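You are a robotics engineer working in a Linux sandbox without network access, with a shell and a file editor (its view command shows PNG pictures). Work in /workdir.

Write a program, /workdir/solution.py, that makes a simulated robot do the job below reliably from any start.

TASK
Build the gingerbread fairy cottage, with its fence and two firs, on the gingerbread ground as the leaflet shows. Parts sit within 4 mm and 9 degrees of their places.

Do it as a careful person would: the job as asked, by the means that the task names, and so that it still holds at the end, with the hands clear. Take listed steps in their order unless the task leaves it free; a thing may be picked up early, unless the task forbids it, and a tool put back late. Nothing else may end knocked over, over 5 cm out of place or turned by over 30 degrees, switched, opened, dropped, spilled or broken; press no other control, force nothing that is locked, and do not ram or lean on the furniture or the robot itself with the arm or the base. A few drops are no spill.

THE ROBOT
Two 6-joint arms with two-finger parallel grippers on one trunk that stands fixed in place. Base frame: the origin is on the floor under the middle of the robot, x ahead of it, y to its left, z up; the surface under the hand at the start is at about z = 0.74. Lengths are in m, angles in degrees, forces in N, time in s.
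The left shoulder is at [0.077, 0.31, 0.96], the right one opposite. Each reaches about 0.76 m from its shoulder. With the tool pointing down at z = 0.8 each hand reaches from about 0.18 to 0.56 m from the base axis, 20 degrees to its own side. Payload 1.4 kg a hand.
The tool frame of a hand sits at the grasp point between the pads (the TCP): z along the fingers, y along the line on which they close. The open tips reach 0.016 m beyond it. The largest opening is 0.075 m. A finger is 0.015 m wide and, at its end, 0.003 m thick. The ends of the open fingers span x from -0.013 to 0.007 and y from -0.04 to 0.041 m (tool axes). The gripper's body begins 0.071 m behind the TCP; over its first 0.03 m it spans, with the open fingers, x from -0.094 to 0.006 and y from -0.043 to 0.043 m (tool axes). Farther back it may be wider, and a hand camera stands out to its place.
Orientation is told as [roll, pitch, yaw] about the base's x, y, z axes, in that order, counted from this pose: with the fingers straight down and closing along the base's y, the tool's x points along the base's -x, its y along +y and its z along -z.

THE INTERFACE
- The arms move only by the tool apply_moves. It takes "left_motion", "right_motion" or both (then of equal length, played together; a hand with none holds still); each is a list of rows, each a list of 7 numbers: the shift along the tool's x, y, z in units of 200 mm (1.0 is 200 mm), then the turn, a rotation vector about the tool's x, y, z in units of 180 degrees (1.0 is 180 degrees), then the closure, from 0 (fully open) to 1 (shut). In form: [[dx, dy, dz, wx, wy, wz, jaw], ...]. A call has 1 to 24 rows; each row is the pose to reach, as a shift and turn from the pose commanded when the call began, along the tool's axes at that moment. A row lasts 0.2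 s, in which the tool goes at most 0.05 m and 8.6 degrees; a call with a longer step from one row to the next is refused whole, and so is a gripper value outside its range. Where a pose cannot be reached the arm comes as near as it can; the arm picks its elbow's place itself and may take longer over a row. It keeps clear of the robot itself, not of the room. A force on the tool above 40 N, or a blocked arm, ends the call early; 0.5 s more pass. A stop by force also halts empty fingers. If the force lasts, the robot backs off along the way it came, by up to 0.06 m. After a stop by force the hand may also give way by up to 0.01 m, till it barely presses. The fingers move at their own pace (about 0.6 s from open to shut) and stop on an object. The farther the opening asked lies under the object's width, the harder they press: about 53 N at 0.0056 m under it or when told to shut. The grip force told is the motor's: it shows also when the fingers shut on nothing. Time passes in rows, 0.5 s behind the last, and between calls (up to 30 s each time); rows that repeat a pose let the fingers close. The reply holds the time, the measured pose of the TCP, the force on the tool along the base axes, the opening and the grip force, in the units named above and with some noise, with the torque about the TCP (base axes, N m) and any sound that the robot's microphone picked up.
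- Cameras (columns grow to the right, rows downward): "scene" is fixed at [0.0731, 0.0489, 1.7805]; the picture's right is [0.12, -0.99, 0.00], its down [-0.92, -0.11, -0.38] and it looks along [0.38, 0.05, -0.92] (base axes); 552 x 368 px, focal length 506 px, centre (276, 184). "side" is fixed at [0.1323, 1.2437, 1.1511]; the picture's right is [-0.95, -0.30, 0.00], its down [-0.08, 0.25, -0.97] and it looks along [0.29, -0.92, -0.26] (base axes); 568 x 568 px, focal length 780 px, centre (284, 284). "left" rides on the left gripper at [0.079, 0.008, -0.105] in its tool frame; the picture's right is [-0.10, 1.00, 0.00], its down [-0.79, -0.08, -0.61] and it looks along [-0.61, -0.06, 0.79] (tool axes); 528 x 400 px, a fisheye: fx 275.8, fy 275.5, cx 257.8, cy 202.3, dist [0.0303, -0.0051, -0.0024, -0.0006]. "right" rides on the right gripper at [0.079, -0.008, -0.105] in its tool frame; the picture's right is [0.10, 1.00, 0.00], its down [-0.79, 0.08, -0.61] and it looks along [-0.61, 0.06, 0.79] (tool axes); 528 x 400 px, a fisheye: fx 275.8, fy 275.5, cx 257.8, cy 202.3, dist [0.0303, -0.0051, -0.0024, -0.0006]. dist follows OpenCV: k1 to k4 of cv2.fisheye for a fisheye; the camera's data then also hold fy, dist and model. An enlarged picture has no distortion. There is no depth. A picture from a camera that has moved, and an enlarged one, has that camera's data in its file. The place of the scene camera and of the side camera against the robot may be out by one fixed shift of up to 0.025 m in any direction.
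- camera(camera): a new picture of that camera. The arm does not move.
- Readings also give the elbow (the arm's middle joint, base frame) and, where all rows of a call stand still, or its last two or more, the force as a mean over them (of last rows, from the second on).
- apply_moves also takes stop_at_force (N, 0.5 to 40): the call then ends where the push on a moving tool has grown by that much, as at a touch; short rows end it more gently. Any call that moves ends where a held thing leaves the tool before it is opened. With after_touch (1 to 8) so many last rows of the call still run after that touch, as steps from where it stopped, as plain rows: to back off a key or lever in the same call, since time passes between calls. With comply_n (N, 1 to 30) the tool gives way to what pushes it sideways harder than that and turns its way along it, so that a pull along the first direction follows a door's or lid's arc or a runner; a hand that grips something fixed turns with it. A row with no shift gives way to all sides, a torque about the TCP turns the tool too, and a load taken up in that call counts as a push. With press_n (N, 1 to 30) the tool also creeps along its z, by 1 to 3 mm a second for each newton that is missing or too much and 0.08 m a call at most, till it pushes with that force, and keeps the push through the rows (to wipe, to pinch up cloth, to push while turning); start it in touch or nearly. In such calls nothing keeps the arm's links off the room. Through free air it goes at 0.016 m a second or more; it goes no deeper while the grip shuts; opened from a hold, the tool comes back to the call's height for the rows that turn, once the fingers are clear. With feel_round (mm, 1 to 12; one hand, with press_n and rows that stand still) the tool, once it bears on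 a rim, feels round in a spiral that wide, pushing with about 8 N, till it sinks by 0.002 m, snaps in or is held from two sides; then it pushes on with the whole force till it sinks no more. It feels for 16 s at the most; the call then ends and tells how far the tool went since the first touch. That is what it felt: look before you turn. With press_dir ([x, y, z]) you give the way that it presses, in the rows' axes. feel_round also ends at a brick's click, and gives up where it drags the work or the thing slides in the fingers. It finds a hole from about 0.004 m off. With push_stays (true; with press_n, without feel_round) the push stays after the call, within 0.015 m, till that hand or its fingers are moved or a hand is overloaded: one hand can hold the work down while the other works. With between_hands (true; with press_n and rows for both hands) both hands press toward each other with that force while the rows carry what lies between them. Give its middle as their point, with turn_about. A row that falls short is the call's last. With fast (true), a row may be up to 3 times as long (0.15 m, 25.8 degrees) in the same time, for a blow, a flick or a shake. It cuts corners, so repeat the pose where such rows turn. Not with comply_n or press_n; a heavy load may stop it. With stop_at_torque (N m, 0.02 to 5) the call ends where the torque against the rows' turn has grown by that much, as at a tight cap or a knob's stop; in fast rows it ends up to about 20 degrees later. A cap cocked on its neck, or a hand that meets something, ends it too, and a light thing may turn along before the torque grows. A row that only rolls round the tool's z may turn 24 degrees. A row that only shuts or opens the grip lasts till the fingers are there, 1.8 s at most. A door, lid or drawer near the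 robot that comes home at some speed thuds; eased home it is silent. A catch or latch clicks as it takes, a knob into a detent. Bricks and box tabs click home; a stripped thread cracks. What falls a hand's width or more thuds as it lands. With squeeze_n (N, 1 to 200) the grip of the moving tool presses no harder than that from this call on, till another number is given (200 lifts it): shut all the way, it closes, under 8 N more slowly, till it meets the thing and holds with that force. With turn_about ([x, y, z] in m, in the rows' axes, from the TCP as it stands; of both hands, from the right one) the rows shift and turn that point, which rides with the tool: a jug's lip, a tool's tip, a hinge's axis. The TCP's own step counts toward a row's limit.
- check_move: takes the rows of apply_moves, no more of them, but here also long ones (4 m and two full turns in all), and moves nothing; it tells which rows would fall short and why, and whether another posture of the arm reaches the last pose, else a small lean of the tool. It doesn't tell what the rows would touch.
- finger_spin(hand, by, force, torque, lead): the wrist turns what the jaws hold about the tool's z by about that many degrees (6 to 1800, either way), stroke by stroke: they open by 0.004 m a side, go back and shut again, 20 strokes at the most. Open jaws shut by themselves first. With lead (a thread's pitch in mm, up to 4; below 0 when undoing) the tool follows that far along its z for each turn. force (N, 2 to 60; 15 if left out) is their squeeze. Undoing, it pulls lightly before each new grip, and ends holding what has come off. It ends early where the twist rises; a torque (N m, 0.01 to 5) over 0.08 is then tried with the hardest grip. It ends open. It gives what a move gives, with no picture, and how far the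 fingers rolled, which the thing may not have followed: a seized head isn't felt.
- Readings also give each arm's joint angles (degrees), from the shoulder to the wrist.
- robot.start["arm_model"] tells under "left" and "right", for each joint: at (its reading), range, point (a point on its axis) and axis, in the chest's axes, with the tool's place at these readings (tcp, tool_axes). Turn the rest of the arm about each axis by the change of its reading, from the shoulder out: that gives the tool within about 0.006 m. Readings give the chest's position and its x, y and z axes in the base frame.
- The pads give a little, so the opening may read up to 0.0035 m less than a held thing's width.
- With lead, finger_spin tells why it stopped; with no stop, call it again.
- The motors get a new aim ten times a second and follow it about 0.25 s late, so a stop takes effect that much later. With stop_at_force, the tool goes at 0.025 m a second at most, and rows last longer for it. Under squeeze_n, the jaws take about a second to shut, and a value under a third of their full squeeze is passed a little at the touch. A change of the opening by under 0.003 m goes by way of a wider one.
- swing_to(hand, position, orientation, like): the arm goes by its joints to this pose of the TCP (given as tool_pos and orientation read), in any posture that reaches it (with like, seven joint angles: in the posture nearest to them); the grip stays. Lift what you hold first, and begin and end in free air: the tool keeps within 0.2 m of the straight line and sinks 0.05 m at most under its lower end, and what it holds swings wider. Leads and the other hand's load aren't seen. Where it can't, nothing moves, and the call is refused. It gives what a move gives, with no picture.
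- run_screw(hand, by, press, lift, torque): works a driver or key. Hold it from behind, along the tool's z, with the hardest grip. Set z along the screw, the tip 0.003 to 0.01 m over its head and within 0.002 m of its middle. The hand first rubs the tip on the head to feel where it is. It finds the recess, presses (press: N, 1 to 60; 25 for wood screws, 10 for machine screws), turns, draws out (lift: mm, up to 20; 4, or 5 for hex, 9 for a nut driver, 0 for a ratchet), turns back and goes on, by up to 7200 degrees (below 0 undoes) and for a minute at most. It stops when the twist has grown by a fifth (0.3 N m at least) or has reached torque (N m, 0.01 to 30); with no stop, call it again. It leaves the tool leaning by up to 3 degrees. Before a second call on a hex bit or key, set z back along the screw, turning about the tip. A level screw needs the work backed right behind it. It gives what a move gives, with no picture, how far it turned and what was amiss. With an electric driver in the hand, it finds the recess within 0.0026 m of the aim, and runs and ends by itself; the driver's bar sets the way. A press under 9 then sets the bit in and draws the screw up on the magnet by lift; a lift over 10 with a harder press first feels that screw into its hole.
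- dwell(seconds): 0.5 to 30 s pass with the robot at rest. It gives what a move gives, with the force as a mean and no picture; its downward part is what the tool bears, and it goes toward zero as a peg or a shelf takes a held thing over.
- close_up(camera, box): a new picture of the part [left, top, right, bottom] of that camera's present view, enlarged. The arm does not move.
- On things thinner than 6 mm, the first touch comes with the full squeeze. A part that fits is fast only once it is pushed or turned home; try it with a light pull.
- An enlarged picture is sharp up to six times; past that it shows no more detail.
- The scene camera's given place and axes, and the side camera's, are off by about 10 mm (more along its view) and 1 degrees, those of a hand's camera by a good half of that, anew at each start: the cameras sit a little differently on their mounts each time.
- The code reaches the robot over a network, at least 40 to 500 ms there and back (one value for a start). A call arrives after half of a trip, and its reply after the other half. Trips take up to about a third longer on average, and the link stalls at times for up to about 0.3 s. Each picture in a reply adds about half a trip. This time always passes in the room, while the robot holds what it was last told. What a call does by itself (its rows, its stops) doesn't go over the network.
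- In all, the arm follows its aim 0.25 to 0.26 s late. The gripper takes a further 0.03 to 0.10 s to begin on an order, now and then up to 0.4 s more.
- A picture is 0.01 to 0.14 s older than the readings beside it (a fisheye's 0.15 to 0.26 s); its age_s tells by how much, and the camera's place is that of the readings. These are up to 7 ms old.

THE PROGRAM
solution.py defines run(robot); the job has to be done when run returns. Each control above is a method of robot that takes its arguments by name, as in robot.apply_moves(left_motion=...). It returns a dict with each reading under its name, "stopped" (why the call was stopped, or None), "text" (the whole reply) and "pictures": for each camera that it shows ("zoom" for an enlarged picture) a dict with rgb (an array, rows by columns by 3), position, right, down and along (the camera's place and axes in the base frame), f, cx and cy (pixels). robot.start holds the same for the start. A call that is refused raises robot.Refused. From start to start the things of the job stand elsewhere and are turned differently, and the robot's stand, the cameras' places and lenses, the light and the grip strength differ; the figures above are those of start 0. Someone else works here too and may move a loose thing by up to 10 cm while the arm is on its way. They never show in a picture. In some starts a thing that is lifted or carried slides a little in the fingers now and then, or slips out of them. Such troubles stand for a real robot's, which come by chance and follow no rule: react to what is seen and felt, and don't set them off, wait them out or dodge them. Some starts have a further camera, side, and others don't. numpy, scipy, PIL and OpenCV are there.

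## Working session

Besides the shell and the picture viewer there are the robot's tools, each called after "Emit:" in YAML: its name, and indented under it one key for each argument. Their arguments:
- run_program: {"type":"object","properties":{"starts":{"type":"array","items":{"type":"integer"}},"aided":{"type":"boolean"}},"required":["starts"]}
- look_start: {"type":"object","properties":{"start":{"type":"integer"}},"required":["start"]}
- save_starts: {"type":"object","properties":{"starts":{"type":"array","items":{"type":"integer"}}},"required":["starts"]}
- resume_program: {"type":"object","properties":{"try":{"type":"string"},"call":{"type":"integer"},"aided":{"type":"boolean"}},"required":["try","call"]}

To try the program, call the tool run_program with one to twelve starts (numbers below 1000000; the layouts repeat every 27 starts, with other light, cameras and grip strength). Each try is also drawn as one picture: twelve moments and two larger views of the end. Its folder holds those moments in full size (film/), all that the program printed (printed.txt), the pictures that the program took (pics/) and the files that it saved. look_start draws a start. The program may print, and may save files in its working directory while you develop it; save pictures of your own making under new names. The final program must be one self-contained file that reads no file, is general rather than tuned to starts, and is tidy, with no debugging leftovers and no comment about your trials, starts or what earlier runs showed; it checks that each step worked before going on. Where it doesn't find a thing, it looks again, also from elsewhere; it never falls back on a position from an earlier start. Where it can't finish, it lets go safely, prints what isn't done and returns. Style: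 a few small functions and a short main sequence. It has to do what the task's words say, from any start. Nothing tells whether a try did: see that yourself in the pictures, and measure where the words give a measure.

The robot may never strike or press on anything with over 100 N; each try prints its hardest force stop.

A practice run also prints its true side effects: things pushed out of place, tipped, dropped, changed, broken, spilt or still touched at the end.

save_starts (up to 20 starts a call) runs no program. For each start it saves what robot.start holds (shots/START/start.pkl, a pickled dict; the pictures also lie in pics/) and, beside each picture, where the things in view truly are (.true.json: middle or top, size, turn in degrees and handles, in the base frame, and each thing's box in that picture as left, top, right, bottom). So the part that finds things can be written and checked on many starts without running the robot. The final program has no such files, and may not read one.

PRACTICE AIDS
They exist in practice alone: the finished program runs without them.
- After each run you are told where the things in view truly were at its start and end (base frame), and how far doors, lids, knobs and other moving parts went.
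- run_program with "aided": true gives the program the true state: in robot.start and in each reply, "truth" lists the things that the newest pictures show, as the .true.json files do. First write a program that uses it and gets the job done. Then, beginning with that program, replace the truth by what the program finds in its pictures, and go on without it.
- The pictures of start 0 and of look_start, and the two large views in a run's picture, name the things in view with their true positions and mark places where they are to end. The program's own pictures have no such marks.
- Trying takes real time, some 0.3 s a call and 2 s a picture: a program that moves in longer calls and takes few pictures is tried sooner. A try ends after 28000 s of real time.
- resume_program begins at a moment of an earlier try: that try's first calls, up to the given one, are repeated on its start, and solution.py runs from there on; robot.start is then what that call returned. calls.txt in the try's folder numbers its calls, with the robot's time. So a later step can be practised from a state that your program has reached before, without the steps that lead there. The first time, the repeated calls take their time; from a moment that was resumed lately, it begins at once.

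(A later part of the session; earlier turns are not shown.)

```bash
cd /workdir && cat lg && ./lg 029_start30 drawn 170 | head -90
```

```text
#!/bin/bash
# lg run [from-pattern]
sed -n "/${2:-STATE surveyed}/,\$p" /workdir/runs/$1/log.txt | sed 's/cpu *[0-9]* //; s/  */ /g; s/\[ /[/g; s/ \]/]/g; s/-0\. /0 /g; s/\. / /g' | cut -c1-${3:-150}
 126 349 STATE drawn
 128 383 measure True [128] doorway gable [0.76] moved [-0.7 0.4 1 0 0 -0.]
 128 383 plan doorway gable left w31 tips [62.5 61.5 -4.8] z [0 -0.89 -0.45] cost 1.0;
 130 387 measure True [128, 130] doorway gable [0.76 0.67] moved [1.9 0.2 -0.3 0.1 -0.5 0.]
 133 393 stroke passed 0.4 sq 37.0/0 tool [0.1 0.1 0.4 0 -0.1 0.] F [-1.3, -0.1, 0.3]
 134 396 stroke passed -0.1 sq 37.0/0 tool [-0.4 -0.4 0 -0.1 -0.2 0.] F [-1.0, 0.1, 1.0]
 138 404 clasp 31 -> 34.8 0.1
 141 409 let_go left 36
 141 409 carry_in TROUBLE the fingers missed the doorway gable
 141 409 RETRY the fingers missed the doorway gable; trying again
 143 412 measure True [143] ground [0.46] moved [2.6 -0.6 -1.2 0 0 -0.6]
 145 415 measure True [145] doorway gable [0.77] moved [-1.6 -1.2 13.9 13.2 0.2 -0.1]
 145 415 plan doorway gable left w31 tips [62.5 60.1 -3.4] z [0 -0.95 -0.31] cost 0.8;
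 147 418 measure True [145, 147] doorway gable [0.79 0.73] moved [0.4 -0.3 -0.1 0 -0.1 0.1]
 150 424 stroke passed 1.2 sq 36.2/0 tool [0.2 0.4 1.2 0.1 0.1 -0.2] F [0.0, 0.8, 0.7]
 151 428 stroke passed -2.9 sq 36.2/0 tool [-2.9 -0.6 -2.1 0.3 -0.4 0.] F [-1.2, -0.5, 2.4]
 152 431 clasp 31 -> 29.7 4.4
 157 440 measure True [156, 157] doorway gable [0.79 0.66] moved [2.5 0.1 -0.4 0.8 -0.3 0.6] ground [0.39 0.47] moved [-1.9 -1.3 -1.6 0 0.1 -0.1]
 159 446 stroke passed -0.3 sq 30.4/6 load [-0.2 0.3 -2 0.4 0 -0.1] F [0.3, 0.6, 3.7]
 160 447 start_in False [-1 14.7 -3.6 0.5 0 -2.5] F [-0.3, 0.1, 5.7]
 163 449 measure False [162, 163] doorway gable [0.81 0.71] moved [0 0 0 0 0 -0.] ground [0.03 0.32] moved [0 0 0 0 0 0.]
 165 454 measure True [165, 162, 163] doorway gable [0.85 0.8 0.65] moved [0.1 0.1 1.5 -3.9 1.2 0.3] ground [0.46 0.39 0.39] moved [0.4 0.6 0.1 0 0 0.1]
 167 460 stroke passed -0.3 sq 30.4/6 load [0.4 0.1 -2 0.2 0 0.2] F [-0.6, 0.7, 4.1]
 168 461 start_in False [-0.3 15 -3.5 0.5 -0.1 -2.4] F [1.0, -0.3, 3.6]
 171 463 measure True [170, 171] doorway gable [0.86 0.68] moved [0 0.3 1.5 -3.7 0.9 0.5] ground [0.47 0.37] moved [-0.1 -0.2 0.1 0 0 -0.]
 173 468 stroke passed -0.3 sq 30.6/6 load [-0.1 0.2 -3 0.5 0.1 0.] F [0.0, 0.6, 3.0]
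 174 470 start_in False [-1 14.8 -2 0.3 0 -2.3] F [0.4, -0.8, 3.3]
 177 472 measure True [176, 177] doorway gable [0.87 0.66] moved [0.2 0.5 1.7 -5 0.8 0.2] ground [0.47 0.32] moved [-0.7 -0.1 0.2 0 0 -0.1]
 179 477 stroke passed -0.6 sq 30.2/6 load [-0.8 0.6 -1.5 0.2 0.1 -0.] F [-1.0, 0.9, 3.6]
 180 479 start_in False [-1.4 14.9 -4.7 0.6 0 -2.5] F [0.2, 0.2, 3.3]
 183 481 measure True [182, 183] doorway gable [0.85 0.63] moved [-0.1 0.9 1.2 -5.6 0.3 -0.3] ground [0.47 0.31] moved [0.4 -0.3 0.6 0 0 0.]
 185 486 stroke passed -0.2 sq 30.8/6 load [0.1 0.2 -2.8 0.6 -0.1 0.1] F [1.3, -1.3, 3.4]
 186 488 start_in False [0 14.4 -3.8 0.8 -0.2 -2.4] F [0.7, -1.0, 4.3]
 189 490 measure True [188, 189] doorway gable [0.86 0.61] moved [-0.2 1.2 -0.2 -3.9 -0.6 -0.6] ground [0.48 0.36] moved [-0.2 -0.1 -0.2 0 0 0.]
 191 495 stroke passed -0.5 sq 30.1/6 load [-0.2 0.4 -2.4 0.4 -0.2 0.1] F [0.3, -0.5, 3.3]
 192 497 start_in False [-1.1 15 -1.7 0.5 -0.2 -2.3] F [0.8, -0.6, 2.2]
 195 499 measure True [194, 195] doorway gable [0.86 0.63] moved [0 1.1 1 -5.4 0.2 -0.6] ground [0.47 0.28] moved [-0.1 0.1 0.4 0 0 0.]
 197 504 stroke passed -0.2 sq 30.1/5 load [0.4 0.2 -1.3 0 0 0.] F [-0.3, 0.3, 2.7]
 198 506 start_in False [-0.1 14.7 -3.7 0.4 -0.2 -2.5] F [0.6, 1.0, 2.8]
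 199 508 carry_in TROUBLE the doorway gable does not go in
 199 508 RETRY the doorway gable does not go in; trying again
 201 511 measure True [201] ground [0.47] moved [13.9 1.3 1.9 -0.3 -1 -1.]
 201 511 plan doorway gable left w31 tips [60.3 62.6 -10.5] z [0.01 -0.71 -0.71] cost 9.7;
 206 522 measure True [205, 206] doorway gable [0.73 0.57] moved [0.1 1.5 1.3 -5.5 0.4 -0.7] ground [0.72 0.43] moved [-1.3 -0.8 -1.7 0.3 1.1 1.1]
 208 528 stroke passed -0.9 sq 30.0/5 load [-0.2 0.8 -4.9 0.8 -0.4 0.1] F [-0.6, 0.3, 2.1]
 209 529 start_in False [-0.9 15.3 -4.4 1 -0.4 -2.4] F [0.4, 0.6, 2.6]
 212 531 measure True [211, 212] doorway gable [0.76 0.54] moved [0 0.8 0.4 -3.3 0.3 -0.4] ground [0.73 0.45] moved [-1.4 -0.9 0.2 0 -0.1 -0.2]
 214 537 stroke passed -0.7 sq 30.0/5 load [0.9 0.7 -2.5 0.6 -0.1 0.1] F [-1.3, 0.5, 2.6]
 215 538 start_in False [-0.5 15.1 -2.4 0.6 0 -2.3] F [-0.3, 0.2, 2.6]
 218 540 measure True [217, 218] doorway gable [0.75 0.52] moved [0 0.5 0.6 -3.6 0.2 -0.2] ground [0.75 0.45] moved [1.2 1.2 0.5 0 0 0.1]
 220 546 stroke passed -0.4 sq 30.0/6 load [-0.9 0.4 -2 0.5 -0.1 -0.] F [-0.8, -1.0, 1.8]
 221 547 start_in False [-1.1 15.2 -1.7 0.3 0 -2.7] F [-2.0, 2.1, 3.9]
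 224 549 measure True [223, 224] doorway gable [0.75 0.49] moved [0 1.2 0.6 -4.8 0.4 -0.8] ground [0.79 0.47] moved [-0.7 -0.2 0 0 0 -0.]
 226 555 stroke passed -0.6 sq 30.0/5 load [-1.3 0.6 -0.5 0 0.1 -0.1] F [-0.3, 0.5, 2.9]
 227 557 start_in False [-1.7 15.5 -1.6 0.3 0.2 -2.7] F [0.3, 0.3, 3.4]
 230 559 measure True [229, 230] doorway gable [0.73 0.46] moved [-0.2 1 -0.2 -4.8 0.1 -0.9] ground [0.75 0.46] moved [0.2 -0.6 0.1 -0.1 -0.1 -0.1]
 232 564 stroke passed -0.8 sq 30.4/4 load [-0.5 1 -0.8 0.3 0.1 -0.2] F [-0.5, -0.2, 2.9]
 233 566 start_in False [-1.6 15.6 -1.7 0.2 -0.1 -2.7] F [-1.5, -0.7, 2.8]
 236 568 measure True [235, 236] doorway gable [0.75 0.53] moved [0 0.8 -0.3 -5 -0.6 -0.5] ground [0.78 0.47] moved [0.4 0.8 0.1 0 0 -0.1]
 238 574 stroke passed -1.0 sq 30.4/5 load [-1.8 1.3 -1.2 0.2 -0.1 -0.3] F [0.2, 1.0, 3.2]
 239 575 start_in False [-1.8 16 -0.5 0.4 0.2 -3.] F [0.2, 1.2, 5.4]
 242 578 measure True [241, 242] doorway gable [0.79 0.48] moved [0.1 0.6 -0.5 -4.2 -0.4 -0.4] ground [0.82 0.38] moved [-0.5 0.4 0.4 0 0 0.1]
 244 583 stroke passed -0.6 sq 30.6/6 load [3 0 -0.9 0 -0.4 0.7] F [-0.5, -1.0, 4.1]
 245 585 start_in False [1.8 15 -3.1 0.3 -0.3 -2.3] F [-1.9, -0.3, -1.8]
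 246 587 carry_in TROUBLE the doorway gable does not go in
 246 587 RETRY the doorway gable does not go in; trying again
 248 590 measure True [248] ground [0.69] moved [0.4 -0.8 0.9 0.2 0.2 -0.3]
 248 590 plan doorway gable left w32 tips [60.5 66.9 -12.1] z [0.05 -0.23 -0.97] cost 12.2; right w7 tips [0 107.5 0.] z [0 -1 0.] cost 5.7;
 253 608 measure True [253, 251] doorway gable [0.57 0.53] moved [0.2 -1.2 1.1 -8.1 -0.7 1.1]
 255 611 measure True [253, 251, 255] doorway gable [0.72 0.54 0.72] moved [-0.3 -1.4 0.6 0 0.2 0.2]
 258 618 stroke passed 1.9 sq 18.5/0 tool [2.2 -0.5 1.9 0 0.5 0.] F [-0.4, -1.3, 0.0]
 259 621 stroke passed 1.4 sq 18.5/0 tool [-1.3 0.2 1.4 0 -0.4 -0.1] F [-0.4, -0.4, 0.8]
 260 624 clasp 7 -> 6.3 19.1
 264 631 let_go left 38
 269 641 measure True [268, 269] doorway gable [0.81 0.68] moved [-0.5 2.3 -0.5 0.5 0.4 -0.3] ground [0.75 0.77] moved [0.4 1.1 -1.4 -0.1 -0.1 0.3]
 271 647 stroke passed 3.7 sq 6.3/19 load [0.3 -3.7 -0.1 0 0.1 -0.1] F [1.7, 1.2, 1.7]
 272 648 start_in True [-1 10.2 0.1 0.1 0.1 -2.4] F [1.5, 1.5, 1.3]
 275 655 push_home False [3.6 8.7 -0.6 -0.1 0 0.1] F [0.5, 1.4, 4.9]
 278 657 measure True [277, 278] doorway gable [0.8 0.5] moved [-3.3 0.2 -0.1 -0.2 -0.2 -3.4] ground [0.74 0.77] moved [0.4 -0.9 -0.1 0 0 -0.1]
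 280 663 stroke passed 3.1 sq 6.3/19 load [-0.5 -3.1 0.1 0.1 -0.3 0.1] F [0.0, -0.2, 0.6]
 281 664 start_in True [-1.5 10.5 0.7 -0.2 -0.1 -2.5] F [2.2, 2.5, 1.3]
 284 671 push_home False [6.2 7.7 -0.9 -0.2 0 0.6] F [3.4, 5.6, 4.1]
 287 673 measure True [286, 287] doorway gable [0.8 0.59] moved [-4.8 0.1 0.3 -0.1 0.1 -5.6] ground [0.72 0.77] moved [-0.5 -0.4 0.1 0 0 0.]
 288 676 start_in TROUBLE the right arm is at the end of its reach
 289 678 carry_in TROUBLE the right arm is at the end of its reach
 289 678 RETRY the right arm is at the end of its reach; trying again
 291 680 measure True [291] ground [0.54] moved [-0.7 0.3 0.9 0 0.1 0.8]
 291 680 plan doorway gable right w7 tips [0.8 103.8 0.2] z [0.16 -0.99 0.] cost 10.5; left w31 tips [62.5 63.2 4.2] z [0 -0.71 0.71] cost 2.9;
 296 698 measure True [296, 294] doorway gable [0.8 0.73] moved [-1 1 0.1 -0.1 0 -0.4]
 299 714 measure True [296, 294, 299] doorway gable [0.81 0.73 0.] moved [0.3 0.4 -1.3 0.1 -0.1 -0.]
```

```bash
cd /workdir && ./lg 029_start34 pull 170 | head -70
```

```text
 110 250 pull [-131.9 0 0.] [491.9 103.6] 85
 112 284 measure False [112] ground [0.31] moved [0 0 0 0 0 0.]
 114 290 measure True [114, 112] ground [0.43 0.41] moved [3.4 1 -0.7 0.2 0.1 0.2]
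 117 298 measure True [114, 112, 117] ground [0.42 0.43 0.32] moved [0.1 0.7 0.2 -0.1 -0.2 -0.1]
 120 304 stroke passed -6.0 sq 74.9/0 tool [-1.6 2.7 -6 -1.3 -0.2 0.3] F [-1.5, 1.6, 4.9]
 121 307 stroke passed -6.6 sq 74.9/0 tool [-1.4 0.5 -6.6 0 0 -0.3] F [1.3, -1.5, 4.6]
 122 310 stroke passed -6.3 sq 74.9/0 tool [-0.1 0.3 -6.3 0 0 -0.1] F [-0.1, -1.5, 4.8]
 123 311 approach TROUBLE something is in the way of the fingers at the ground
 123 311 tow TROUBLE something is in the way of the fingers at the ground
 123 311 RETRY something is in the way of the fingers at the ground; trying again
 123 311 plan doorway gable left w31 tips [62.5 61.5 -4.8] z [0 -0.89 -0.45] cost 1.0;
 123 311 plan window gable left w31 tips [-62.5 61.5 4.8] z [0 -0.89 0.45] cost 11.4; right w7 tips [18.1 80.1 0.] z [-0.74 -0.67 0.] cost 5.4;
 123 311 plan wall left w7 tips [0.8 43.3 0.] z [-0.28 -0.96 0.] cost 6.5;
 123 311 plan wall left w7 tips [-0.8 43.3 0.] z [0.28 -0.96 0.] cost 6.8;
 123 311 plan fence right w7 tips [11.7 26.2 0.] z [-0.41 -0.91 0.] cost 5.6;
 123 311 plan door right w7 tips [-6 32.5 0.] z [0 -1 0.] cost 6.4;
 123 311 plan forked fir half 
 123 311 plan forked fir half 
 123 311 plan forked fir half left w38 tips [0 61 0.] z [0 -1 0.] cost 0.6;
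 123 311 plan doorway gable left w31 tips [62.5 61.5 -4.8] z [0 -0.89 -0.45] cost 1.0;
 123 311 plan window gable left w31 tips [-62.5 61.5 4.8] z [0 -0.89 0.45] cost 11.4; right w7 tips [18.1 80.1 0.] z [-0.74 -0.67 0.] cost 5.4;
 123 311 plan wall left w7 tips [0.8 43.3 0.] z [-0.28 -0.96 0.] cost 6.5;
 123 311 plan wall left w7 tips [-0.8 43.3 0.] z [0.28 -0.96 0.] cost 6.8;
 123 311 plan fence right w7 tips [-3.3 23.2 0.] z [-0.41 -0.91 0.] cost 5.3;
 123 311 plan door right w7 tips [-6 32.5 0.] z [0 -1 0.] cost 6.1;
 123 311 plan forked fir half 
 123 311 plan forked fir half right w38 tips [0 61.3 -1.8] z [0 -0.99 -0.16] cost 19.8; left w7 tips [1.3 24.9 0.] z [-0.97 -0.26 0.] cost 14.2; right w38 tips [0 63.5 4.
 123 311 plan forked fir half left w38 tips [0 61.3 1.8] z [0 -0.99 0.16] cost 0.6;
 123 311 plan forked fir half left w7 tips [-3.1 39.6 0.] z [0.74 -0.67 0.] cost 6.6;
 123 311 plan pointed fir half right w7 tips [3.3 52.8 0.] z [-0.28 -0.96 0.] cost 14.8; left w38 tips [0 57.2 -0.3] z [0 -0.5 0.87] cost 4.3;
 123 311 plan pointed fir half 
 123 311 plan doorway gable left w31 tips [62.5 60.1 -3.4] z [0 -0.95 -0.31] cost 0.7;
 123 311 plan window gable left w31 tips [-62.5 61.5 4.8] z [0 -0.89 0.45] cost 11.4; right w7 tips [18.1 80.1 0.] z [-0.74 -0.67 0.] cost 5.4;
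 123 311 plan wall left w7 tips [13.9 43.1 0.] z [-0.14 -0.99 0.] cost 6.9;
 123 311 plan wall left w7 tips [-0.8 43.3 0.] z [0.28 -0.96 0.] cost 6.8;
 123 311 plan fence right w7 tips [-3.3 23.2 0.] z [-0.41 -0.91 0.] cost 5.3;
 123 311 plan door right w7 tips [-6 32.5 0.] z [0 -1 0.] cost 6.1;
 123 311 plan forked fir half 
 123 311 plan forked fir half 
 123 311 plan forked fir half left w38 tips [0 61 0.] z [0 -1 0.] cost 0.6;
 123 311 plan doorway gable left w31 tips [62.5 60.1 -3.4] z [0 -0.95 -0.31] cost 0.7;
 123 311 plan window gable left w31 tips [-62.5 61.5 4.8] z [0 -0.89 0.45] cost 11.5; right w7 tips [18.1 80.1 0.] z [-0.74 -0.67 0.] cost 5.4;
 123 311 plan wall left w7 tips [13.9 43.1 0.] z [-0.14 -0.99 0.] cost 6.9;
 123 311 plan wall left w7 tips [-0.8 43.3 0.] z [0.28 -0.96 0.] cost 6.8;
 123 311 plan fence right w7 tips [-3.3 23.2 0.] z [-0.41 -0.91 0.] cost 5.2;
 123 311 plan door right w7 tips [-6 32.5 0.] z [0 -1 0.] cost 6.0;
 123 311 plan forked fir half right w38 tips [0 61.3 -1.8] z [0 -0.99 -0.16] cost 20.9; left w7 tips [1.3 24.9 0.] z [-0.97 -0.26 0.] cost 15.3; right w38 tips [0 64.5 4.
 123 311 plan forked fir half left w7 tips [-3.1 39.6 0.] z [0.74 -0.67 0.] cost 6.6;
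 123 311 plan pointed fir half right w7 tips [3.3 52.8 0.] z [-0.28 -0.96 0.] cost 14.8; left w38 tips [0 57.2 -0.3] z [0 -0.5 0.87] cost 4.3;
 123 311 plan pointed fir half 
 123 311 plan doorway gable left w31 tips [62.5 61.5 -4.8] z [0 -0.89 -0.45] cost 1.0;
 123 311 plan window gable left w31 tips [-62.5 61.5 4.8] z [0 -0.89 0.45] cost 11.4; right w7 tips [18.1 80.1 0.] z [-0.74 -0.67 0.] cost 5.4;
 123 311 plan wall left w7 tips [0.8 43.3 0.] z [-0.28 -0.96 0.] cost 6.5;
 123 311 plan wall left w7 tips [-0.8 43.3 0.] z [0.28 -0.96 0.] cost 6.8;
 123 311 plan fence right w7 tips [10.8 23.7 0.] z [-0.53 -0.85 0.] cost 5.9;
 123 311 plan door left w7 tips [1.2 33.7 0.] z [0.53 -0.85 0.] cost 22.7; right w30 tips [0 14.3 -1.1] z [0 0.26 -0.97] cost 13.3; left w7 tips [6 32.5 0.] z [0 -1 0.] c
 123 311 plan forked fir half 
 123 311 plan forked fir half 
 123 311 plan forked fir half left w38 tips [0 61.3 1.8] z [0 -0.99 0.16] cost 0.6;
 123 311 pull [-130.6 0 0.] [490.6 107.2] 85
 125 344 measure True [125] ground [0.42] moved [-2.8 -3 1.2 -0.3 0.1 -0.1]
 127 347 measure True [125, 127] ground [0.43 0.33] moved [1.4 3 -1.4 0 -0.1 0.1]
 130 353 stroke passed -7.2 sq 74.9/0 tool [-2.2 3 -7.2 -1.1 -0.1 0.] F [3.9, -3.1, 3.9]
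 131 356 stroke passed -6.5 sq 74.9/0 tool [-0.6 0.5 -6.5 -0.4 0 0.] F [0.2, 0.6, 5.2]
 132 359 stroke passed -7.0 sq 74.9/0 tool [-0.4 0.2 -7 0 -0.3 0.] F [1.6, -1.4, 5.9]
 133 361 approach TROUBLE something is in the way of the fingers at the ground
 133 361 tow TROUBLE something is in the way of the fingers at the ground
 133 361 RETRY something is in the way of the fingers at the ground; trying again
 133 361 plan doorway gable left w31 tips [62.5 61.5 -4.8] z [0 -0.89 -0.45] cost 1.0;
 133 361 plan window gable left w31 tips [-62.5 61.5 4.8] z [0 -0.89 0.45] cost 11.4; right w7 tips [18.1 80.1 0.] z [-0.74 -0.67 0.] cost 5.4;
```

```bash
cd /workdir && cat src/60_look.py src/65_find.py
```

```text
# ---------------------------------------------------------------- looking

def snap(room, arm, target, radius):
    picture = arm.photo(target, radius)
    return View(picture, arm.T @ arm.mount, target, [(hand(round(each.width)), each.T) for each in room.arms], DENTED if room.handled else COLOURS)


def rows_between(q, others):
    """Roughly how many rows the way between postures takes."""
    return np.abs((others - q) / (5, 5, 6, 8, 8, 8)).max(-1)


def free_stands(room, arm, target, near, far, count=120):
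    """Postures that see the target and are clear of everything, the nearest first, with the camera's places."""
    for farther in 1, 1.4, 2:
        q, eyes = room.stands(arm, target, near, far * farther)
        order = np.argsort(rows_between(arm.q, q) + RANDOM.exponential(12, len(q)))[:round(count * farther ** 2)]
        order = order[room.clearance(arm, q[order], room.obstacles(arm)) > 25] if len(q) else order
        if len(order):
            return q[order], eyes[order]
    raise Trouble(f"the {arm.name} camera finds no place to look from")


def overlook(room, arm, target, radius, heading):
    """A picture of a patch of the table, steeply from above and as nearly as can be along the heading."""
    q, eyes = free_stands(room, arm, target, 1.5 * radius, 2.3 * radius, 300)
    astray = np.degrees(np.arccos(unit(eyes - target) @ (spin(Z, heading) @ spin(Y, -35))[:3, 2]))
    room.travel(arm, q[np.argmax(norm(eyes - target) / radius * 20 - astray - rows_between(arm.q, q) / 3)], rest=1)
    return snap(room, arm, target, radius)


def vantage(room, arm, parts, target, radius, eyes_before=()):
    """Moves the camera to where it tells most about the parts, beyond what earlier pictures tell."""
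    q, eyes = free_stands(room, arm, target, max(170, 2.2 * radius), max(330, 3.5 * radius), 200)
    other = room.other(arm)
    blockers = room.blockers(but=parts) + [(part.shape, part.T) for part in parts] + [(other.hand, other.T)]
    told = np.array([[insight(part.shape, part.T, eye, blockers, target, radius) for part in parts] for eye in [*eyes_before, *thin(eyes, 45)]])
    merit = np.linalg.slogdet(0.3 * np.eye(6) + told[:len(eyes_before)].sum(0) + told[len(eyes_before):])[1].sum(1)
    q = thin(q, 45)
    room.travel(arm, q[np.argmax(merit - 0.04 * rows_between(arm.q, q))], rest=1)


def calibrate(room, sightings):
    """Finds the ground's pose, and each arm's joint offsets, camera mount and base, that explain the sightings."""
    first = room.ground.T
    usual = np.r_[0, 0.6, np.zeros(14), -0.55, 0]
    leeway = np.r_[0.7, 0.5, 0.6, 4, 3, 3.5, 5, 5, 9, 0.5, 0.5, 0.5, 20, 10, 5, 0.5, 0.4, 0.1]

    def errors(numbers):
        T = room.ground.T = first @ nudge(numbers[36:])
        rows = [numbers[:36], [(T[2, 3] - LAWN) / 0.5], T[:2, 2] / 0.002]
        for arm, own in zip(room.arms, usual + leeway * numbers[:36].reshape(2, 18)):
            foot = shift(60, 300 * arm.side, 960)
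            arm.offset, arm.mount, arm.base = own[:6], arm.told_mount @ nudge(own[6:12]), foot @ nudge(own[12:]) @ inv(foot)
            rows.append((arm.tool(REST) - arm.told(REST))[:3, 3] / 6)
            if sightings[arm]:
                q, seen = map(np.array, zip(*sightings[arm]))
                rows.append((gap(T, arm.tool(q) @ arm.mount @ seen) / np.repeat([0.7, 0.15], 3)).ravel())
        return np.concatenate(rows)

    errors(least_squares(errors, np.zeros(42), loss="soft_l1", f_scale=2).x)


def glimpse(robot):
    """Roughly where the fixed camera sees the ground; failing that, the middle of the table."""
    middle, picture = np.array([460, 50, LAWN]), robot.camera(camera="scene")["pictures"]["scene"]
    view = View(picture, camera_pose(picture), middle)
    T, rating, _ = best_pose(GROUND, guesses(view, GROUND, rests(GROUND)), [view])
    return np.r_[T[:2, 3], LAWN] if rating > 0.6 else middle


def sight_ground(room, view, rough):
    """The ground's pose in the camera's frame, or None. rough is how unsure it is, from 0 to 1, or None for anywhere."""
    if room.ground.T is None or rough is None:
        poses = guesses(view, GROUND, rests(GROUND))
    else:
        poses = room.ground.T @ nudge(RANDOM.normal(size=(8000, 6)) * (30, 30, 10, 2, 2, 3) * rough)
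    for T in seek(GROUND, poses, np.array([6, 6, 10, 2, 2, 3]), [view])[0][:3] if len(poses) else ():
        (T,), agreement = fit([(GROUND, T, (30, 30, 30, 6, 6, 6), FIRM)], [view], reaches=(8, 6, 4, 3, 2, 1.5, 1, 1))
        if agreement.min() > 0.4:
            return inv(view.T) @ T
    return None


def learn_arms(room, lead):
    """Finds the ground, and from how it looks in several postures learns where the hands and cameras truly are."""
    sightings = {arm: [] for arm in room.arms}
    for arm in room.arms:
        for look in range(20):
            target = lead + RANDOM.normal(size=3) * (12, 12, 0) * look if room.ground.T is None else room.ground.T[:3, 3]
            rough = 0.4 if sightings[arm] else 1
            q, _ = free_stands(room, arm, target, 280, 420, 300)
            novelty = np.min([norm((q - old) * (1, 1, 1, 1, 1, 0.6)) for old, _ in sightings[arm] + [(arm.q, 0)]], 0)
            room.travel(arm, q[np.argmax(novelty * bool(look) - rows_between(arm.q, q))], rest=1)
            view = snap(room, arm, target, 160 + 50 * rough)
            seen = sight_ground(room, view, rough)
            if seen is not None:
                sightings[arm].append((arm.q, seen))
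                room.ground.T = view.T @ seen if room.ground.T is None else room.ground.T
                calibrate(room, sightings)
                room.fence_off_leaflet()
            if len(sightings[arm]) == 6:
                break
        else:
            raise Trouble("the ground is not to be found")
        room.park(arm)


# ---------------------------------------------------------------- finding and measuring the parts

PATCHES = [(560, 400), (330, 500), (330, 250), (540, -230), (330, -130), (560, -30), (560, 170), (330, -380), (560, -450)]


def masked(room, views, but=()):
    for view in views:
        view.blockers = view.hands + room.blockers(but)
    return views


def rests(shape, fallen=False):
    """The ways in which a loose thing rests: lying on the table, a board or the lawn, standing in a rack, or as it fell."""
    if shape is GROUND:
        return np.array([shift(z=LAWN)])
    if shape is ROLL:
        poses = [shift(z=z + 6.5) @ UPRIGHT for z in (TABLE, TABLE + 8, LAWN)]
    else:
        poses = [shift(z=z + 3.5) for z in (TABLE, TABLE + 8, LAWN)] + [shift(z=RACKED) @ UPRIGHT] * (0 if shape is ROOF else 4)
    if not fallen:
        return np.array(poses)
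    tilted = spin(X, RANDOM.uniform(0, 70, 700) + 90 * (shape is ROLL)) @ spin(Z, RANDOM.uniform(0, 360, 700))
    tilted[:, 2, 3] = RANDOM.choice((TABLE, RACK), 700) - put(tilted, shape.cloud)[..., 2].min(1)
    return np.r_[poses * 70, tilted]


def best_pose(shape, poses, views):
    """The best pose bred from the given ones, with its rating and its agreement."""
    if not len(poses):
        return None, 0, 0
    poses, ratings = seek(shape, poses, np.full(6, 3.0), views)
    (T,), agreement = fit([(shape, poses[0], [4] * 6, FIRM)], views, reaches=(4, 3, 2, 1.5, 1))
    return T, ratings[0], agreement.mean()


def overlaps(room, shape, T):
    """Whether a pose fills the same space as a part that is known."""
    return any(np.mean(part.shape.distance(put(inv(part.T) @ T, shape.cloud)) < 1) > 0.15 for part in room.known())


def identify(room, arm, wanted, lead, overview):
    """Looks closer at a lead, and notes which of the wanted parts it is. Tells if it is any."""
    rivals = {part.shape: part for part in wanted if part.T is None and part.shape.colour == lead.shape.colour}
    views, radius = [overview], lead.shape.radius + 35
    for least in 0.45, 0.42, 0.38:
        vantage(room, arm, [lead], lead.centre, radius, [view.T[:3, 3] for view in views[-1:]])
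        views, results = masked(room, [views[-1], snap(room, arm, lead.centre, radius)]), []
        for shape, part in rivals.items():
            poses = guesses(views[-1], shape, rests(shape, room.handled))
            poses = np.r_[poses[norm(put(poses, shape.middle[None])[:, 0] - lead.centre) < 50], [lead.T] * 20]
            T, rating, agreement = best_pose(shape, poses, views)
            results.append((rating * (not overlaps(room, shape, T)), agreement, part, T))
        rating, agreement, part, T = max(results, key=lambda result: result[0] * result[1])
        if rating * agreement > least and agreement > 0.4:
            room.found(part, T)
            return True
        if rating < 0.7:
            break
        lead = Part(part.shape, T)
    return False


def follow_leads(room, arm, wanted, overview, least):
    """Looks closer at whatever in the overview resembles a wanted part with at least that rating and agreement."""
    for shape in dict.fromkeys(part.shape for part in wanted):
        mistaken = []
        while any(part.T is None and part.shape is shape for part in wanted) and len(mistaken) < 3:
            overview.blockers = overview.hands + room.blockers() + mistaken
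            T, *merits = best_pose(shape, guesses(overview, shape, rests(shape, room.handled)), [overview])
            if np.any(np.less(merits, least)):
                break
            if not identify(room, arm, wanted, Part(shape, T), overview):
                mistaken.append((shape, T))


def search(room, wanted, patches):
    """Looks over the patches of the table, each time round from another side and less choosily, until all are found."""
    for heading, least in (0, (0.8, 0.3)), (60, (0.7, 0.15)), (-60, (0.6, 0)):
        for x, y in patches:
            arm = room.free_arm(y)
            with contextlib.suppress(Trouble):
                follow_leads(room, arm, wanted, overlook(room, arm, np.array([x, y, LAWN]), 200, heading), least)
            if all(part.T is not None for part in wanted):
                return
    raise Trouble("not to be found: " + ", ".join(part.shape.name for part in wanted if part.T is None))


def level(T):
    """The pose of the ground, made to lie flat on the table."""
    return shift(T[0, 3], T[1, 3], LAWN) @ spin(Z, np.degrees(np.arctan2(T[1, 0], T[0, 0])))


def measure(room, parts, views):
    """Fits the parts, with the ground last, to the views as the last camera sees them, seeking if need be. Tells if all agree."""
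    poses, views = [level(part.T) if part is room.ground else part.T for part in parts], masked(room, views, but=parts)
    doubts = [(6, 6, 2, 0.12, 0.12, 3) if part is room.ground else (6, 6, 6, 4, 4, 4) for part in parts]
    for _ in range(2):
        fitted, agreement = fit([(part.shape, T, off, part.squash) for part, T, off in zip(parts, poses, doubts)], views)
        best = np.sort(agreement)[:, -2:]
        agreed = (best[:, -1] > 0.4) & (best[:, 0] > 0.2)
        if agreed.all():
            for part, T in zip(parts[::-1], fitted[::-1]):
                room.found(part, T)
            return True
        for k in np.nonzero(~agreed)[0]:
            spread = (25, 25, 2, 1, 1, 6) if parts[k] is room.ground else (9, 9, 9, 9, 9, 9)
            middle = pose(parts[k].shape.middle)
            about = parts[k].T @ middle @ nudge(RANDOM.normal(size=(20000, 6)) * spread) @ inv(middle)
            poses[k] = seek(parts[k].shape, about, np.full(6, 3.0), views)[0][0]
    return False


def scene(room, part):
    """The middle and the radius of a ball that takes in a part over its place, and enough of the ground."""
    lower = 45 * (part.shape is ROLL)
    return (part.centre + put(room.ground.T @ part.place, part.shape.middle[None])[0]) / 2 - lower * Z, part.shape.radius + 46 + lower


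def examine(room, arm, parts, views, least=1, wanted=lambda: True):
    """Measures the parts in at least so many views; the arm adds pictures from new places until they show what is wanted."""
    while not (len(views) >= least and measure(room, parts, views) and wanted()):
        if len(views) == least + 2:
            return False
        target, radius = scene(room, parts[0]) if len(parts) > 1 else (parts[0].centre, parts[0].shape.radius + 23)
        vantage(room, arm, parts, target, radius, [view.T[:3, 3] for view in views])
        views.insert(0, snap(room, arm, target, radius))
    return True


def locate_ground(room):
    """Measures the ground, and looks for it if it has been moved. Gives the views that show it."""
    arm, views = room.free_arm(room.ground.T[1, 3]), []
    if examine(room, arm, [room.ground], views):
        return views
    for heading in 0, 60, -60, 30, -30:
        view = overlook(room, arm, room.ground.T[:3, 3], 240, heading)
        seen = sight_ground(room, view, None)
        if seen is not None:
            room.found(room.ground, view.T @ seen)
            return [view]
    raise Trouble("the ground is not to be found")


def search_again(room, part):
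    """Searches for a part that is not where it was, and for the loose ones round it, which may have gone with it."""
    spot = part.centre[:2]
    last = {other: other.T for other in room.known() if other is part or
            not other.built and not room.holder(other) and norm(other.centre[:2] - spot) < 190}
    for other in last:
        other.T = None
    with contextlib.suppress(Trouble):
        search(room, list(last), sorted([tuple(spot)] + PATCHES, key=lambda patch: norm(patch - spot)))
    missing = [other for other in last if other.T is None]
    for other in missing:
        other.T = last[other]
    if part in missing:
        raise Trouble(f"the {part.shape.name} is not to be found")


def locate(room, part):
    """Measures a part that no hand holds, with the ground if it stands on it. Gives the views that show it."""
    for again in False, True:
        if again:
            search_again(room, part)
        on_ground = norm(part.centre - put(room.ground.T @ part.place, part.shape.middle[None])[0]) < 35
        parts, views = [part] + [room.ground] * bool(on_ground), []
        if examine(room, room.free_arm(part.centre[1]), parts, views, least=len(parts)):
            return views
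    raise Trouble(f"the {part.shape.name} cannot be made out")


def marble(room, spot):
    """Points on the marble boards round a spot of the table; they are bluer than the wood, and about as bright."""
    view = overlook(room, room.free_arm(spot[1]), spot, 200, 0)
    points = spot + grid(range(-70, 151, 8), range(-170, 171, 8), (0,))
    layers = sample(cv2.GaussianBlur(view.layers, (0, 0), 3), view.pixels(put(inv(view.T), points))[None])[0]
    shown = (layers[:, 2] > np.percentile(layers[:, 2], 70) - 0.2) & in_sight(view.T[:3, 3], points, view.hands + room.blockers())
    warmth = layers[shown, :2].sum(1)
    return points[shown][warmth < np.percentile(warmth, 70) - 0.24]


def points_on(parts):
    return np.concatenate([put(part.T, thin(part.shape.cloud, 60)) for part in parts] + [np.zeros((0, 3))])


def survey(room):
    """Finds all the parts, and notes the racks, the boards and how far the table is sure to reach."""
    search(room, room.parts, PATCHES)
    room.fence_off_leaflet()
    everything = points_on([room.ground, *room.parts])[:, :2]
    room.table = everything.min(0), everything.max(0)
    room.racks = points_on(part for part in room.parts if part.shape not in (ROOF, ROLL))
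    room.boards = points_on(part for part in room.parts if part.shape in (ROOF, ROLL) and not part.on_table)
    for side in 1, -1:
        with contextlib.suppress(Trouble):
            room.boards = np.r_[room.boards, marble(room, np.array([room.table[0][0] + 90, room.ground.T[1, 3] + 200 * side, TABLE + 8]))]
    room.handled = True
```

```bash
cd /workdir && for s in 34 37 29; do echo == $s; ./lg 029_start$s . 150 | grep -v " plan " | grep -v "pose [^g]" | head -24; done
```

```text
== 34
 5 5 pose ground [0] [511.4 117.5 765.1] 1.01 0.55
 68 164 STATE learnt
 68 164 [(array([-0.2, -0.1, 0.5, 5.4, -0.6, 0.9]), array([-0.2, -4.6, 5 , 0.4, 0.5, 0.3])), (array([-0.1, 0.9, 0.2, 0 , -1.3, 3.1]), array([-1.7, 0.3
 72 169 identify doorway gable True left 12
 74 175 identify window gable True left 11
 76 180 identify wall True left 10
 78 184 identify wall True left 9
 82 194 identify roof True left 8
 84 198 identify roof True left 7
 90 208 identify fence True left 6
 92 213 identify door True left 5
 94 217 identify ridge roll True left 4
 96 220 identify forked fir half True left 3
 98 224 identify forked fir half True left 2
 100 228 identify pointed fir half True left 1
 106 241 identify pointed fir half True left 0
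 110 250 STATE surveyed
 110 250 pull [-131.9 0 0.] [491.9 103.6] 85
 112 284 measure False [112] ground [0.31] moved [0 0 0 0 0 0.]
 114 290 measure True [114, 112] ground [0.43 0.41] moved [3.4 1 -0.7 0.2 0.1 0.2]
 117 298 measure True [114, 112, 117] ground [0.42 0.43 0.32] moved [0.1 0.7 0.2 -0.1 -0.2 -0.1]
 120 304 stroke passed -6.0 sq 74.9/0 tool [-1.6 2.7 -6 -1.3 -0.2 0.3] F [-1.5, 1.6, 4.9]
 121 307 stroke passed -6.6 sq 74.9/0 tool [-1.4 0.5 -6.6 0 0 -0.3] F [1.3, -1.5, 4.6]
 122 310 stroke passed -6.3 sq 74.9/0 tool [-0.1 0.3 -6.3 0 0 -0.1] F [-0.1, -1.5, 4.8]
== 37
 5 5 pose ground [0] [496 21.8 759.7] 1.39 0.37
 35 93 STATE learnt
 35 93 [(array([0.8, 0.4, -0.1, 0 , 3.7, -2.7]), array([3.4, 2.9, -1.6, -0.2, -0.1, -0.1])), (array([-0.1, -0.5, 0.7, -4.1, -1.3, 6.1]), array([1.6, 1
 39 99 identify doorway gable True left 12
 41 104 identify wall True left 11
 43 108 identify wall True left 10
 45 115 identify roof True left 9
 49 125 identify roof True left 8
 55 141 identify fence True left 7
 57 144 identify door True left 6
 59 149 identify ridge roll True left 5
 63 158 identify pointed fir half False left 5
 75 186 identify pointed fir half True left 4
 81 196 identify window gable True left 3
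 108 244 identify forked fir half False left 3
 112 253 identify pointed fir half False left 3
 118 268 identify pointed fir half False left 3
 131 296 identify forked fir half False left 3
 133 300 identify pointed fir half False left 3
 135 306 identify pointed fir half False left 3
 135 306 survey TROUBLE not to be found: forked fir half, forked fir half, pointed fir half
 137 314 end
== 29
 5 5 pose ground [0] [546.8 173.4 754.] 1.04 0.46
 32 92 STATE learnt
 32 92 [(array([-0.3, 1 , 0.2, 1 , 0.1, -2.4]), array([5.6, -0.5, 14 , -0.7, 0.2, 0.1])), (array([-0.2, 0.9, 0.1, -1.8, -0.9, -0.1]), array([2 , 1 , 0
 36 101 identify doorway gable True left 12
 38 106 identify wall True left 11
 40 112 identify wall True left 10
 42 118 identify roof True left 9
 46 128 identify roof True left 8
 52 142 identify fence True left 7
 54 146 identify door True left 6
 56 150 identify ridge roll True left 5
 58 153 identify forked fir half True left 4
 60 158 identify forked fir half True left 3
 62 163 identify forked fir half True left 2
 64 168 identify pointed fir half True left 1
 78 198 identify window gable True left 0
 82 206 STATE surveyed
 82 206 pull [-179.1 -60 0.] [538.7 174.5] -176
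 84 239 measure True [84] ground [0.82] moved [-1.3 -0.3 -0.9 -0.1 0 -0.1]
 87 245 measure False [84, 87] ground [0.04 0.46] moved [0 0 0 0 0 0.]
 87 245 approach TROUBLE the ground is no longer where it was
 87 245 tow TROUBLE the ground is no longer where it was
 87 245 RETRY the ground is no longer where it was; trying again
 87 245 pull [-180.5 -60 0.] [540 174.9] -176
```

```bash
cd /workdir && cat src/30_vision.py
```

```text
# ---------------------------------------------------------------- measuring in pictures

# log(red / green) and log(green / blue) of each material under neutral light, and how far they may stray
COLOURS = dict(ginger=(0.42, 0.42, 0.16), red=(0.73, 0.16, 0.22), fir=(-0.26, 0.48, 0.14), lawn=(-0.1, 0.52, 0.14),
               cocoa=(0.33, 0.18, 0.12), wafer=(0.19, 0.48, 0.11))
DENTED = dict(COLOURS, red=(0.64, 0.19, 0.24), fir=(-0.17, 0.44, 0.18))  # the same once fingers have left their mark
FIRM = np.zeros(3)  # the squash of a thing that no hand has gripped


class View:
    """An undistorted picture with the pose of its camera, and the hands and other things that may hide something."""

    def __init__(self, picture, T, target, hands=(), colours=COLOURS):
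        self.T, self.f, self.centre = T, float(picture["f"]), np.float32([picture["cx"], picture["cy"]])
        self.range, self.colours = norm(target - T[:3, 3]), colours
        self.hands = self.blockers = list(hands)
        rgb = cv2.GaussianBlur(np.float32(picture["rgb"]), (0, 0), 0.8)
        red, green, blue = cv2.split(np.log(rgb + 3))
        self.layers = cv2.merge([red - green, green - blue, green / 2, np.log(rgb[..., 2] + 30)])

    def pixels(self, seen):
        """Where points of the camera's frame show."""
        return self.centre + self.f * seen[..., :2] / np.maximum(seen[..., 2:], 1)


def sample(image, pixels):
    pixels = np.float32(pixels)
    return cv2.remap(image, pixels[..., 0], pixels[..., 1], cv2.INTER_LINEAR)


def likeness(layers, colour):
    """From 0 to 1, how well a colour matches a material."""
    *wanted, leeway = colour
    return 1 / (1 + (norm(layers[..., :2] - np.float32(wanted)) / leeway) ** 4)


def in_sight(eye, points, blockers):
    """Which points no blocker hides. A blocker is a shape with its pose."""
    free = np.ones(len(points), bool)
    for shape, T in blockers:
        local = put(inv(T), np.r_[points, [eye]])
        start, way, length = local[:-1], unit(local[-1] - local[:-1]), norm(local[-1] - local[:-1]) - 35
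        nearest = np.einsum("ni,ni->n", shape.middle - start, way)
        near = np.nonzero(free & (norm(start + nearest[:, None] * way - shape.middle) < shape.radius))[0]
        steps = (nearest[near, None] + np.arange(-shape.radius, shape.radius, 5)).clip(3, length[near, None])
        free[near] = shape.distance(start[near, None] + steps[..., None] * way[near, None]).min(1) > -1
    return free


def features(shape, T, eye, blockers, every=1):
    """The icing and the outlines that show from the eye: (is icing, colour, rows of place, direction, outward).

    Left out are outlines with icing in front of them, and a foot that may stand in a rack.
    """
    local = put(inv(T), eye[None])[0]
    facing = np.einsum("ni,ni->n", shape.icing[:, 2], unit(local - shape.icing[:, 0]))
    groups = [(True, shape.prisms[0].colour, shape.icing[facing > 0.2][::every])]
    beads = shape.icing[facing > -0.02, 0][::every] - local
    for prism, edges in zip(shape.prisms, shape.edges):
        outline = edges[np.einsum("nki,ni->nk", edges[:, 2:], local - edges[:, 0]).prod(1) < 0][::every]
        rays = outline[:, 0] - local
        depth = unit(rays) @ beads.T
        outline = outline[~np.any((norm(beads) ** 2 - depth ** 2 < 2 ** 2) & (depth < norm(rays)[:, None]), 1)]
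        groups.append((False, prism.colour, np.concatenate([outline[:, :2], outline[:, 2:].sum(1, keepdims=True)], 1)))
    points = put(T, np.concatenate([rows[:, 0] for _, _, rows in groups]))
    standing = put(T, shape.cloud)[:, 2].max() > LAWN + 25
    free = in_sight(eye, points, blockers) & (points[:, 2] > (RACK + 1) * standing)
    shares = np.split(free, np.cumsum([len(rows) for _, _, rows in groups]))
    return [(icing, colour, rows[share]) for (icing, colour, rows), share in zip(groups, shares) if share.any()]


def insight(shape, T, eye, blockers, target, radius):
    """What a picture of a ball of space would tell from the eye about a pose, as an information matrix."""
    total, (local, middle) = np.zeros((6, 6)), put(inv(T), np.array([eye, target]))
    for icing, _, rows in features(shape, T, eye, blockers, every=4):
        rows = rows[norm(np.cross(unit(rows[:, 0] - local), middle - local)) < radius]
        across = unit(np.cross(rows[:, 1], local - rows[:, 0]))
        J = np.c_[across, np.cross(rows[:, 0] - shape.middle, across) / shape.radius]
        total += J.T @ J * (1 if icing else 0.4)
    return total * 300 / norm(local - shape.middle)


def trace(view, seen, icing, colour, rows, reach):
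    """Seeks each feature across its line, up to reach from where the pose seen from the camera puts it.

    Gives rows of the place on the shape, the line's normal in the picture and the pixel found,
    and how many features lie in the picture at all.
    """
    place = put(seen, rows[:, 0])
    pixel, ahead, outward = (view.pixels(place + step) for step in
                             (0, rows[:, 1] @ seen[:3, :3].T, rows[:, 2] @ seen[:3, :3].T))
    normal = unit(ahead - pixel) @ np.array([[0, 1], [-1, 0]])
    normal *= np.where(np.einsum("ni,ni->n", normal, outward - pixel) < 0, -1, 1)[:, None]
    shown = np.all((pixel > 4) & (pixel < np.array(view.layers.shape[1::-1]) - 5), 1)
    if not shown.any():
        return np.zeros((0, 7)), 0
    rows, pixel, normal = rows[shown], pixel[shown], normal[shown]
    step = max(0.25 * view.f / np.median(place[:, 2]), 0.4)  # pixels for a quarter of a mm
    span = 8 if icing else 5
    count = round(4 * reach) + span
    offsets = np.arange(-count, count + 1) * step
    profile = sample(view.layers, pixel[:, None] + offsets[:, None] * normal[:, None])
    match = likeness(profile, view.colours[colour])
    before, here, after = np.s_[:, :-2 * span], np.s_[:, span:-span], np.s_[:, 2 * span:]
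    if icing:
        bright = gaussian_filter1d(profile[..., 3], 2, axis=1)
        gate = (bright[here] - np.maximum(bright[before], bright[after])) * np.maximum(match[before], match[after]) / 0.3
        strength = bright[here]
    else:
        strength = norm(gaussian_filter1d(profile[..., :3], 1.5, axis=1, order=1))[here]
        gate = match[before] - match[after] / (1 + (norm(profile[before] - profile[after]) / 0.45) ** 4)
    peak = (strength[:, 1:-1] >= strength[:, :-2]) & (strength[:, 1:-1] > strength[:, 2:]) & (gate[:, 1:-1] > 0.3)
    offsets = offsets[span:-span]
    merit = peak * np.minimum(gate[:, 1:-1], 1) * (2 - np.abs(offsets[1:-1]) / offsets[-1])
    found = np.nonzero(peak.any(1))[0]
    best = merit[found].argmax(1) + 1
    a, b, c = (strength[found, best + k] for k in (-1, 0, 1))
    offset = offsets[best] + step * 0.5 * (a - c) / (a - 2 * b + c)
    return np.c_[rows[found, 0], normal[found], pixel[found] + offset[:, None] * normal[found]], len(rows)


def misses(view, seen, traced):
    """By how many mm the traced features miss, and how that changes with the thing's pose and size and the camera's pose."""
    place, normal = put(seen, traced[:, :3]), traced[:, 3:5]
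    miss = np.einsum("ni,ni->n", view.pixels(place) - traced[:, 5:], normal) * place[:, 2] / view.f
    slope = np.c_[normal, -np.einsum("ni,ni->n", normal, place[:, :2]) / place[:, 2]]
    own, point = slope @ unit(seen[:3, :3].T).T, traced[:, :3] * norm(seen[:3, :3].T)
    return miss, np.c_[own, np.radians(np.cross(point, own)), own * point, -slope, -np.radians(np.cross(place, slope))]


def fit(things, views, reaches=(5, 4, 3, 2, 1.5, 1, 1)):
    """Adjusts things and cameras together until the shapes lie on the pictures; the last camera stays as it is.

    things: for each its shape, its presumed pose, how far that may be off (six numbers, own axes)
    and by what share it may be squashed along each axis. Each picture's blur may shift all outlines a little.
    Gives the poses, and for each thing and view the share of its features that agree.
    """
    shapes, count = [thing[0] for thing in things], len(things)
    poses = presumed = np.array([thing[1] for thing in things] + [view.T for view in views])
    doubts = np.full((len(poses), 9), 1e-4)
    doubts[:count] += [np.r_[off, squash] for _, _, off, squash in things]
    extra = usual = -0.5 * doubts[:, 6:]  # the strain of a thing, the blur of a picture
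    doubts[count:-1, :6], doubts[count:, 6] = (1.5, 1.5, 1.5, 0.3, 0.3, 0.3), 0.2
    groups = [(k, count + j, group) for k, shape in enumerate(shapes) for j, view in enumerate(views)
              for group in features(shape, poses[k], view.T[:3, 3], [*zip(shapes, poses), *view.blockers])]

    def seen(k, j):
        return views[j - count], inv(poses[j]) @ poses[k] * np.exp([*extra[k], 0])

    for reach in reaches:
        traces = [(k, j, not group[0], *trace(*seen(k, j), *group, reach)) for k, j, group in groups]
        for _ in range(3):
            H, g = np.diag(doubts.ravel() ** -2), (np.c_[gap(presumed, poses), extra - usual] / doubts ** 2).ravel()
            agree, shown = np.zeros((count, len(views))), np.full((count, len(views)), 20.0)
            for k, j, outline, traced, number in traces:
                miss, J = misses(*seen(k, j), traced)
                miss, J = miss + outline * extra[j, 0], np.c_[J, np.full(len(J), outline)]
                at, weighted = np.r_[9 * k:9 * k + 9, 9 * j:9 * j + 7], J.T * (2 / (1 + (miss / (0.35 * reach)) ** 2) ** 2)
                H[np.ix_(at, at)] += weighted @ J
                g[at] += weighted @ miss
                agree[k, j - count] += np.sum(np.abs(miss) < 0.6)
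                shown[k, j - count] += number
            change = -np.linalg.solve(H, g).reshape(-1, 9)
            poses, extra = poses @ nudge(change[:, :6]), extra + change[:, 6:]
    return poses[:count], agree / shown


# ---------------------------------------------------------------- seeking in pictures

def unexplained(view):
    """A mask of the pixels that no blocker covers."""
    mask = np.ones(view.layers.shape[:2], np.uint8)
    for shape, T in view.blockers:
        for cover in shape.covers:
            seen = put(inv(view.T) @ T, cover)
            if seen[:, 2].min() > 20:
                cv2.fillPoly(mask, [np.int32(view.pixels(seen))], 0)
    return cv2.erode(mask, np.ones((3, 3), np.uint8))


def hints(view, shape):
    """Maps of a picture for a shape's probes (its material, its second material, icing), and its pixels to the mm."""
    scale = view.f / view.range
    kernel = np.ones((2 * round(2 * scale) + 3,) * 2, np.uint8)
    lines = cv2.morphologyEx(view.layers[..., 3], cv2.MORPH_TOPHAT, kernel)
    maps = [likeness(view.layers, view.colours[prism.colour]) for prism in (shape.prisms[0], shape.prisms[-1])]
    maps[0] = cv2.morphologyEx(maps[0], cv2.MORPH_CLOSE, kernel)
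    maps.append((lines / 0.35).clip(0, 1) * maps[0])
    return cv2.merge(maps) * unexplained(view)[..., None], scale


def guesses(view, shape, rests, count=30000):
    """Poses that put a point of the shape on a pixel of its colour; rests are its poses but for place and heading."""
    rows, columns = np.nonzero(hints(view, shape)[0][..., 0] > 0.6)
    if len(rows) < 30:
        return np.zeros((0, 4, 4))
    rays = lifted((np.c_[columns, rows] - view.centre)[RANDOM.integers(len(rows), size=count)] / view.f, 1) @ view.T[:3, :3].T
    poses = spin(Z, RANDOM.uniform(0, 360, count)) @ RANDOM.choice(rests, count)
    points = put(poses, RANDOM.choice(shape.probes[shape.probes[:, 3] > 0, :3], (count, 1)))[:, 0]
    poses[:, :3, 3] += view.T[:3, 3] + rays * (points[:, 2:] - view.T[2, 3]) / np.minimum(rays[:, 2:], -0.1) - points
    return poses


def rating(shape, poses, views, maps, every):
    """How well the shape's probes, in each of the poses, match the pictures."""
    points, weights = shape.probes[::every, :3], shape.probes[::every, 3:] * every
    total = np.zeros(len(poses))
    for view, image in zip(views, maps):
        for first in range(0, len(poses), 2000):
            seen = np.float32(inv(view.T) @ poses[first:first + 2000])
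            seen[np.einsum("ni,ni->n", seen[:, :3, 2], seen[:, :3, 3]) > 0, :, 2] *= -1  # the face towards the camera
            found = sample(image, view.pixels(put(seen, points)))
            total[first:first + 2000] += found.reshape(len(seen), -1) @ weights.ravel()
    return total / len(views)


def seek(shape, poses, spread, views):
    """The best few poses that can be bred from the given ones, varied by spread along their own axes."""
    sharp = [hints(view, shape) for view in views]
    for blur, rounds in (3, ((7, 1500, 0), (2, 200, 1), (2, 100, 0.6))), (1, ((1, 60, 0.5), (1, 30, 0.3), (1, 6, 0.15))):
        maps = [cv2.GaussianBlur(image, (0, 0), blur * scale) for image, scale in sharp]
        for every, keep, scale in rounds:
            if scale:
                changes = nudge(RANDOM.normal(size=(1500 // len(poses) + 1, len(poses), 6)) * spread * scale)
                poses = np.r_[poses, (poses @ changes).reshape(-1, 4, 4)]
            poses = poses[np.argsort(-rating(shape, poses, views, maps, every))]
            cells = np.round(put(poses, shape.middle[None])[:, 0] / 12)
            _, firsts = np.unique(cells, axis=0, return_index=True)
            poses = poses[np.union1d(np.sort(firsts)[:keep // 2], np.arange(min(keep // 2, len(poses))))]
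    return poses, rating(shape, poses, views, maps, 1)
```

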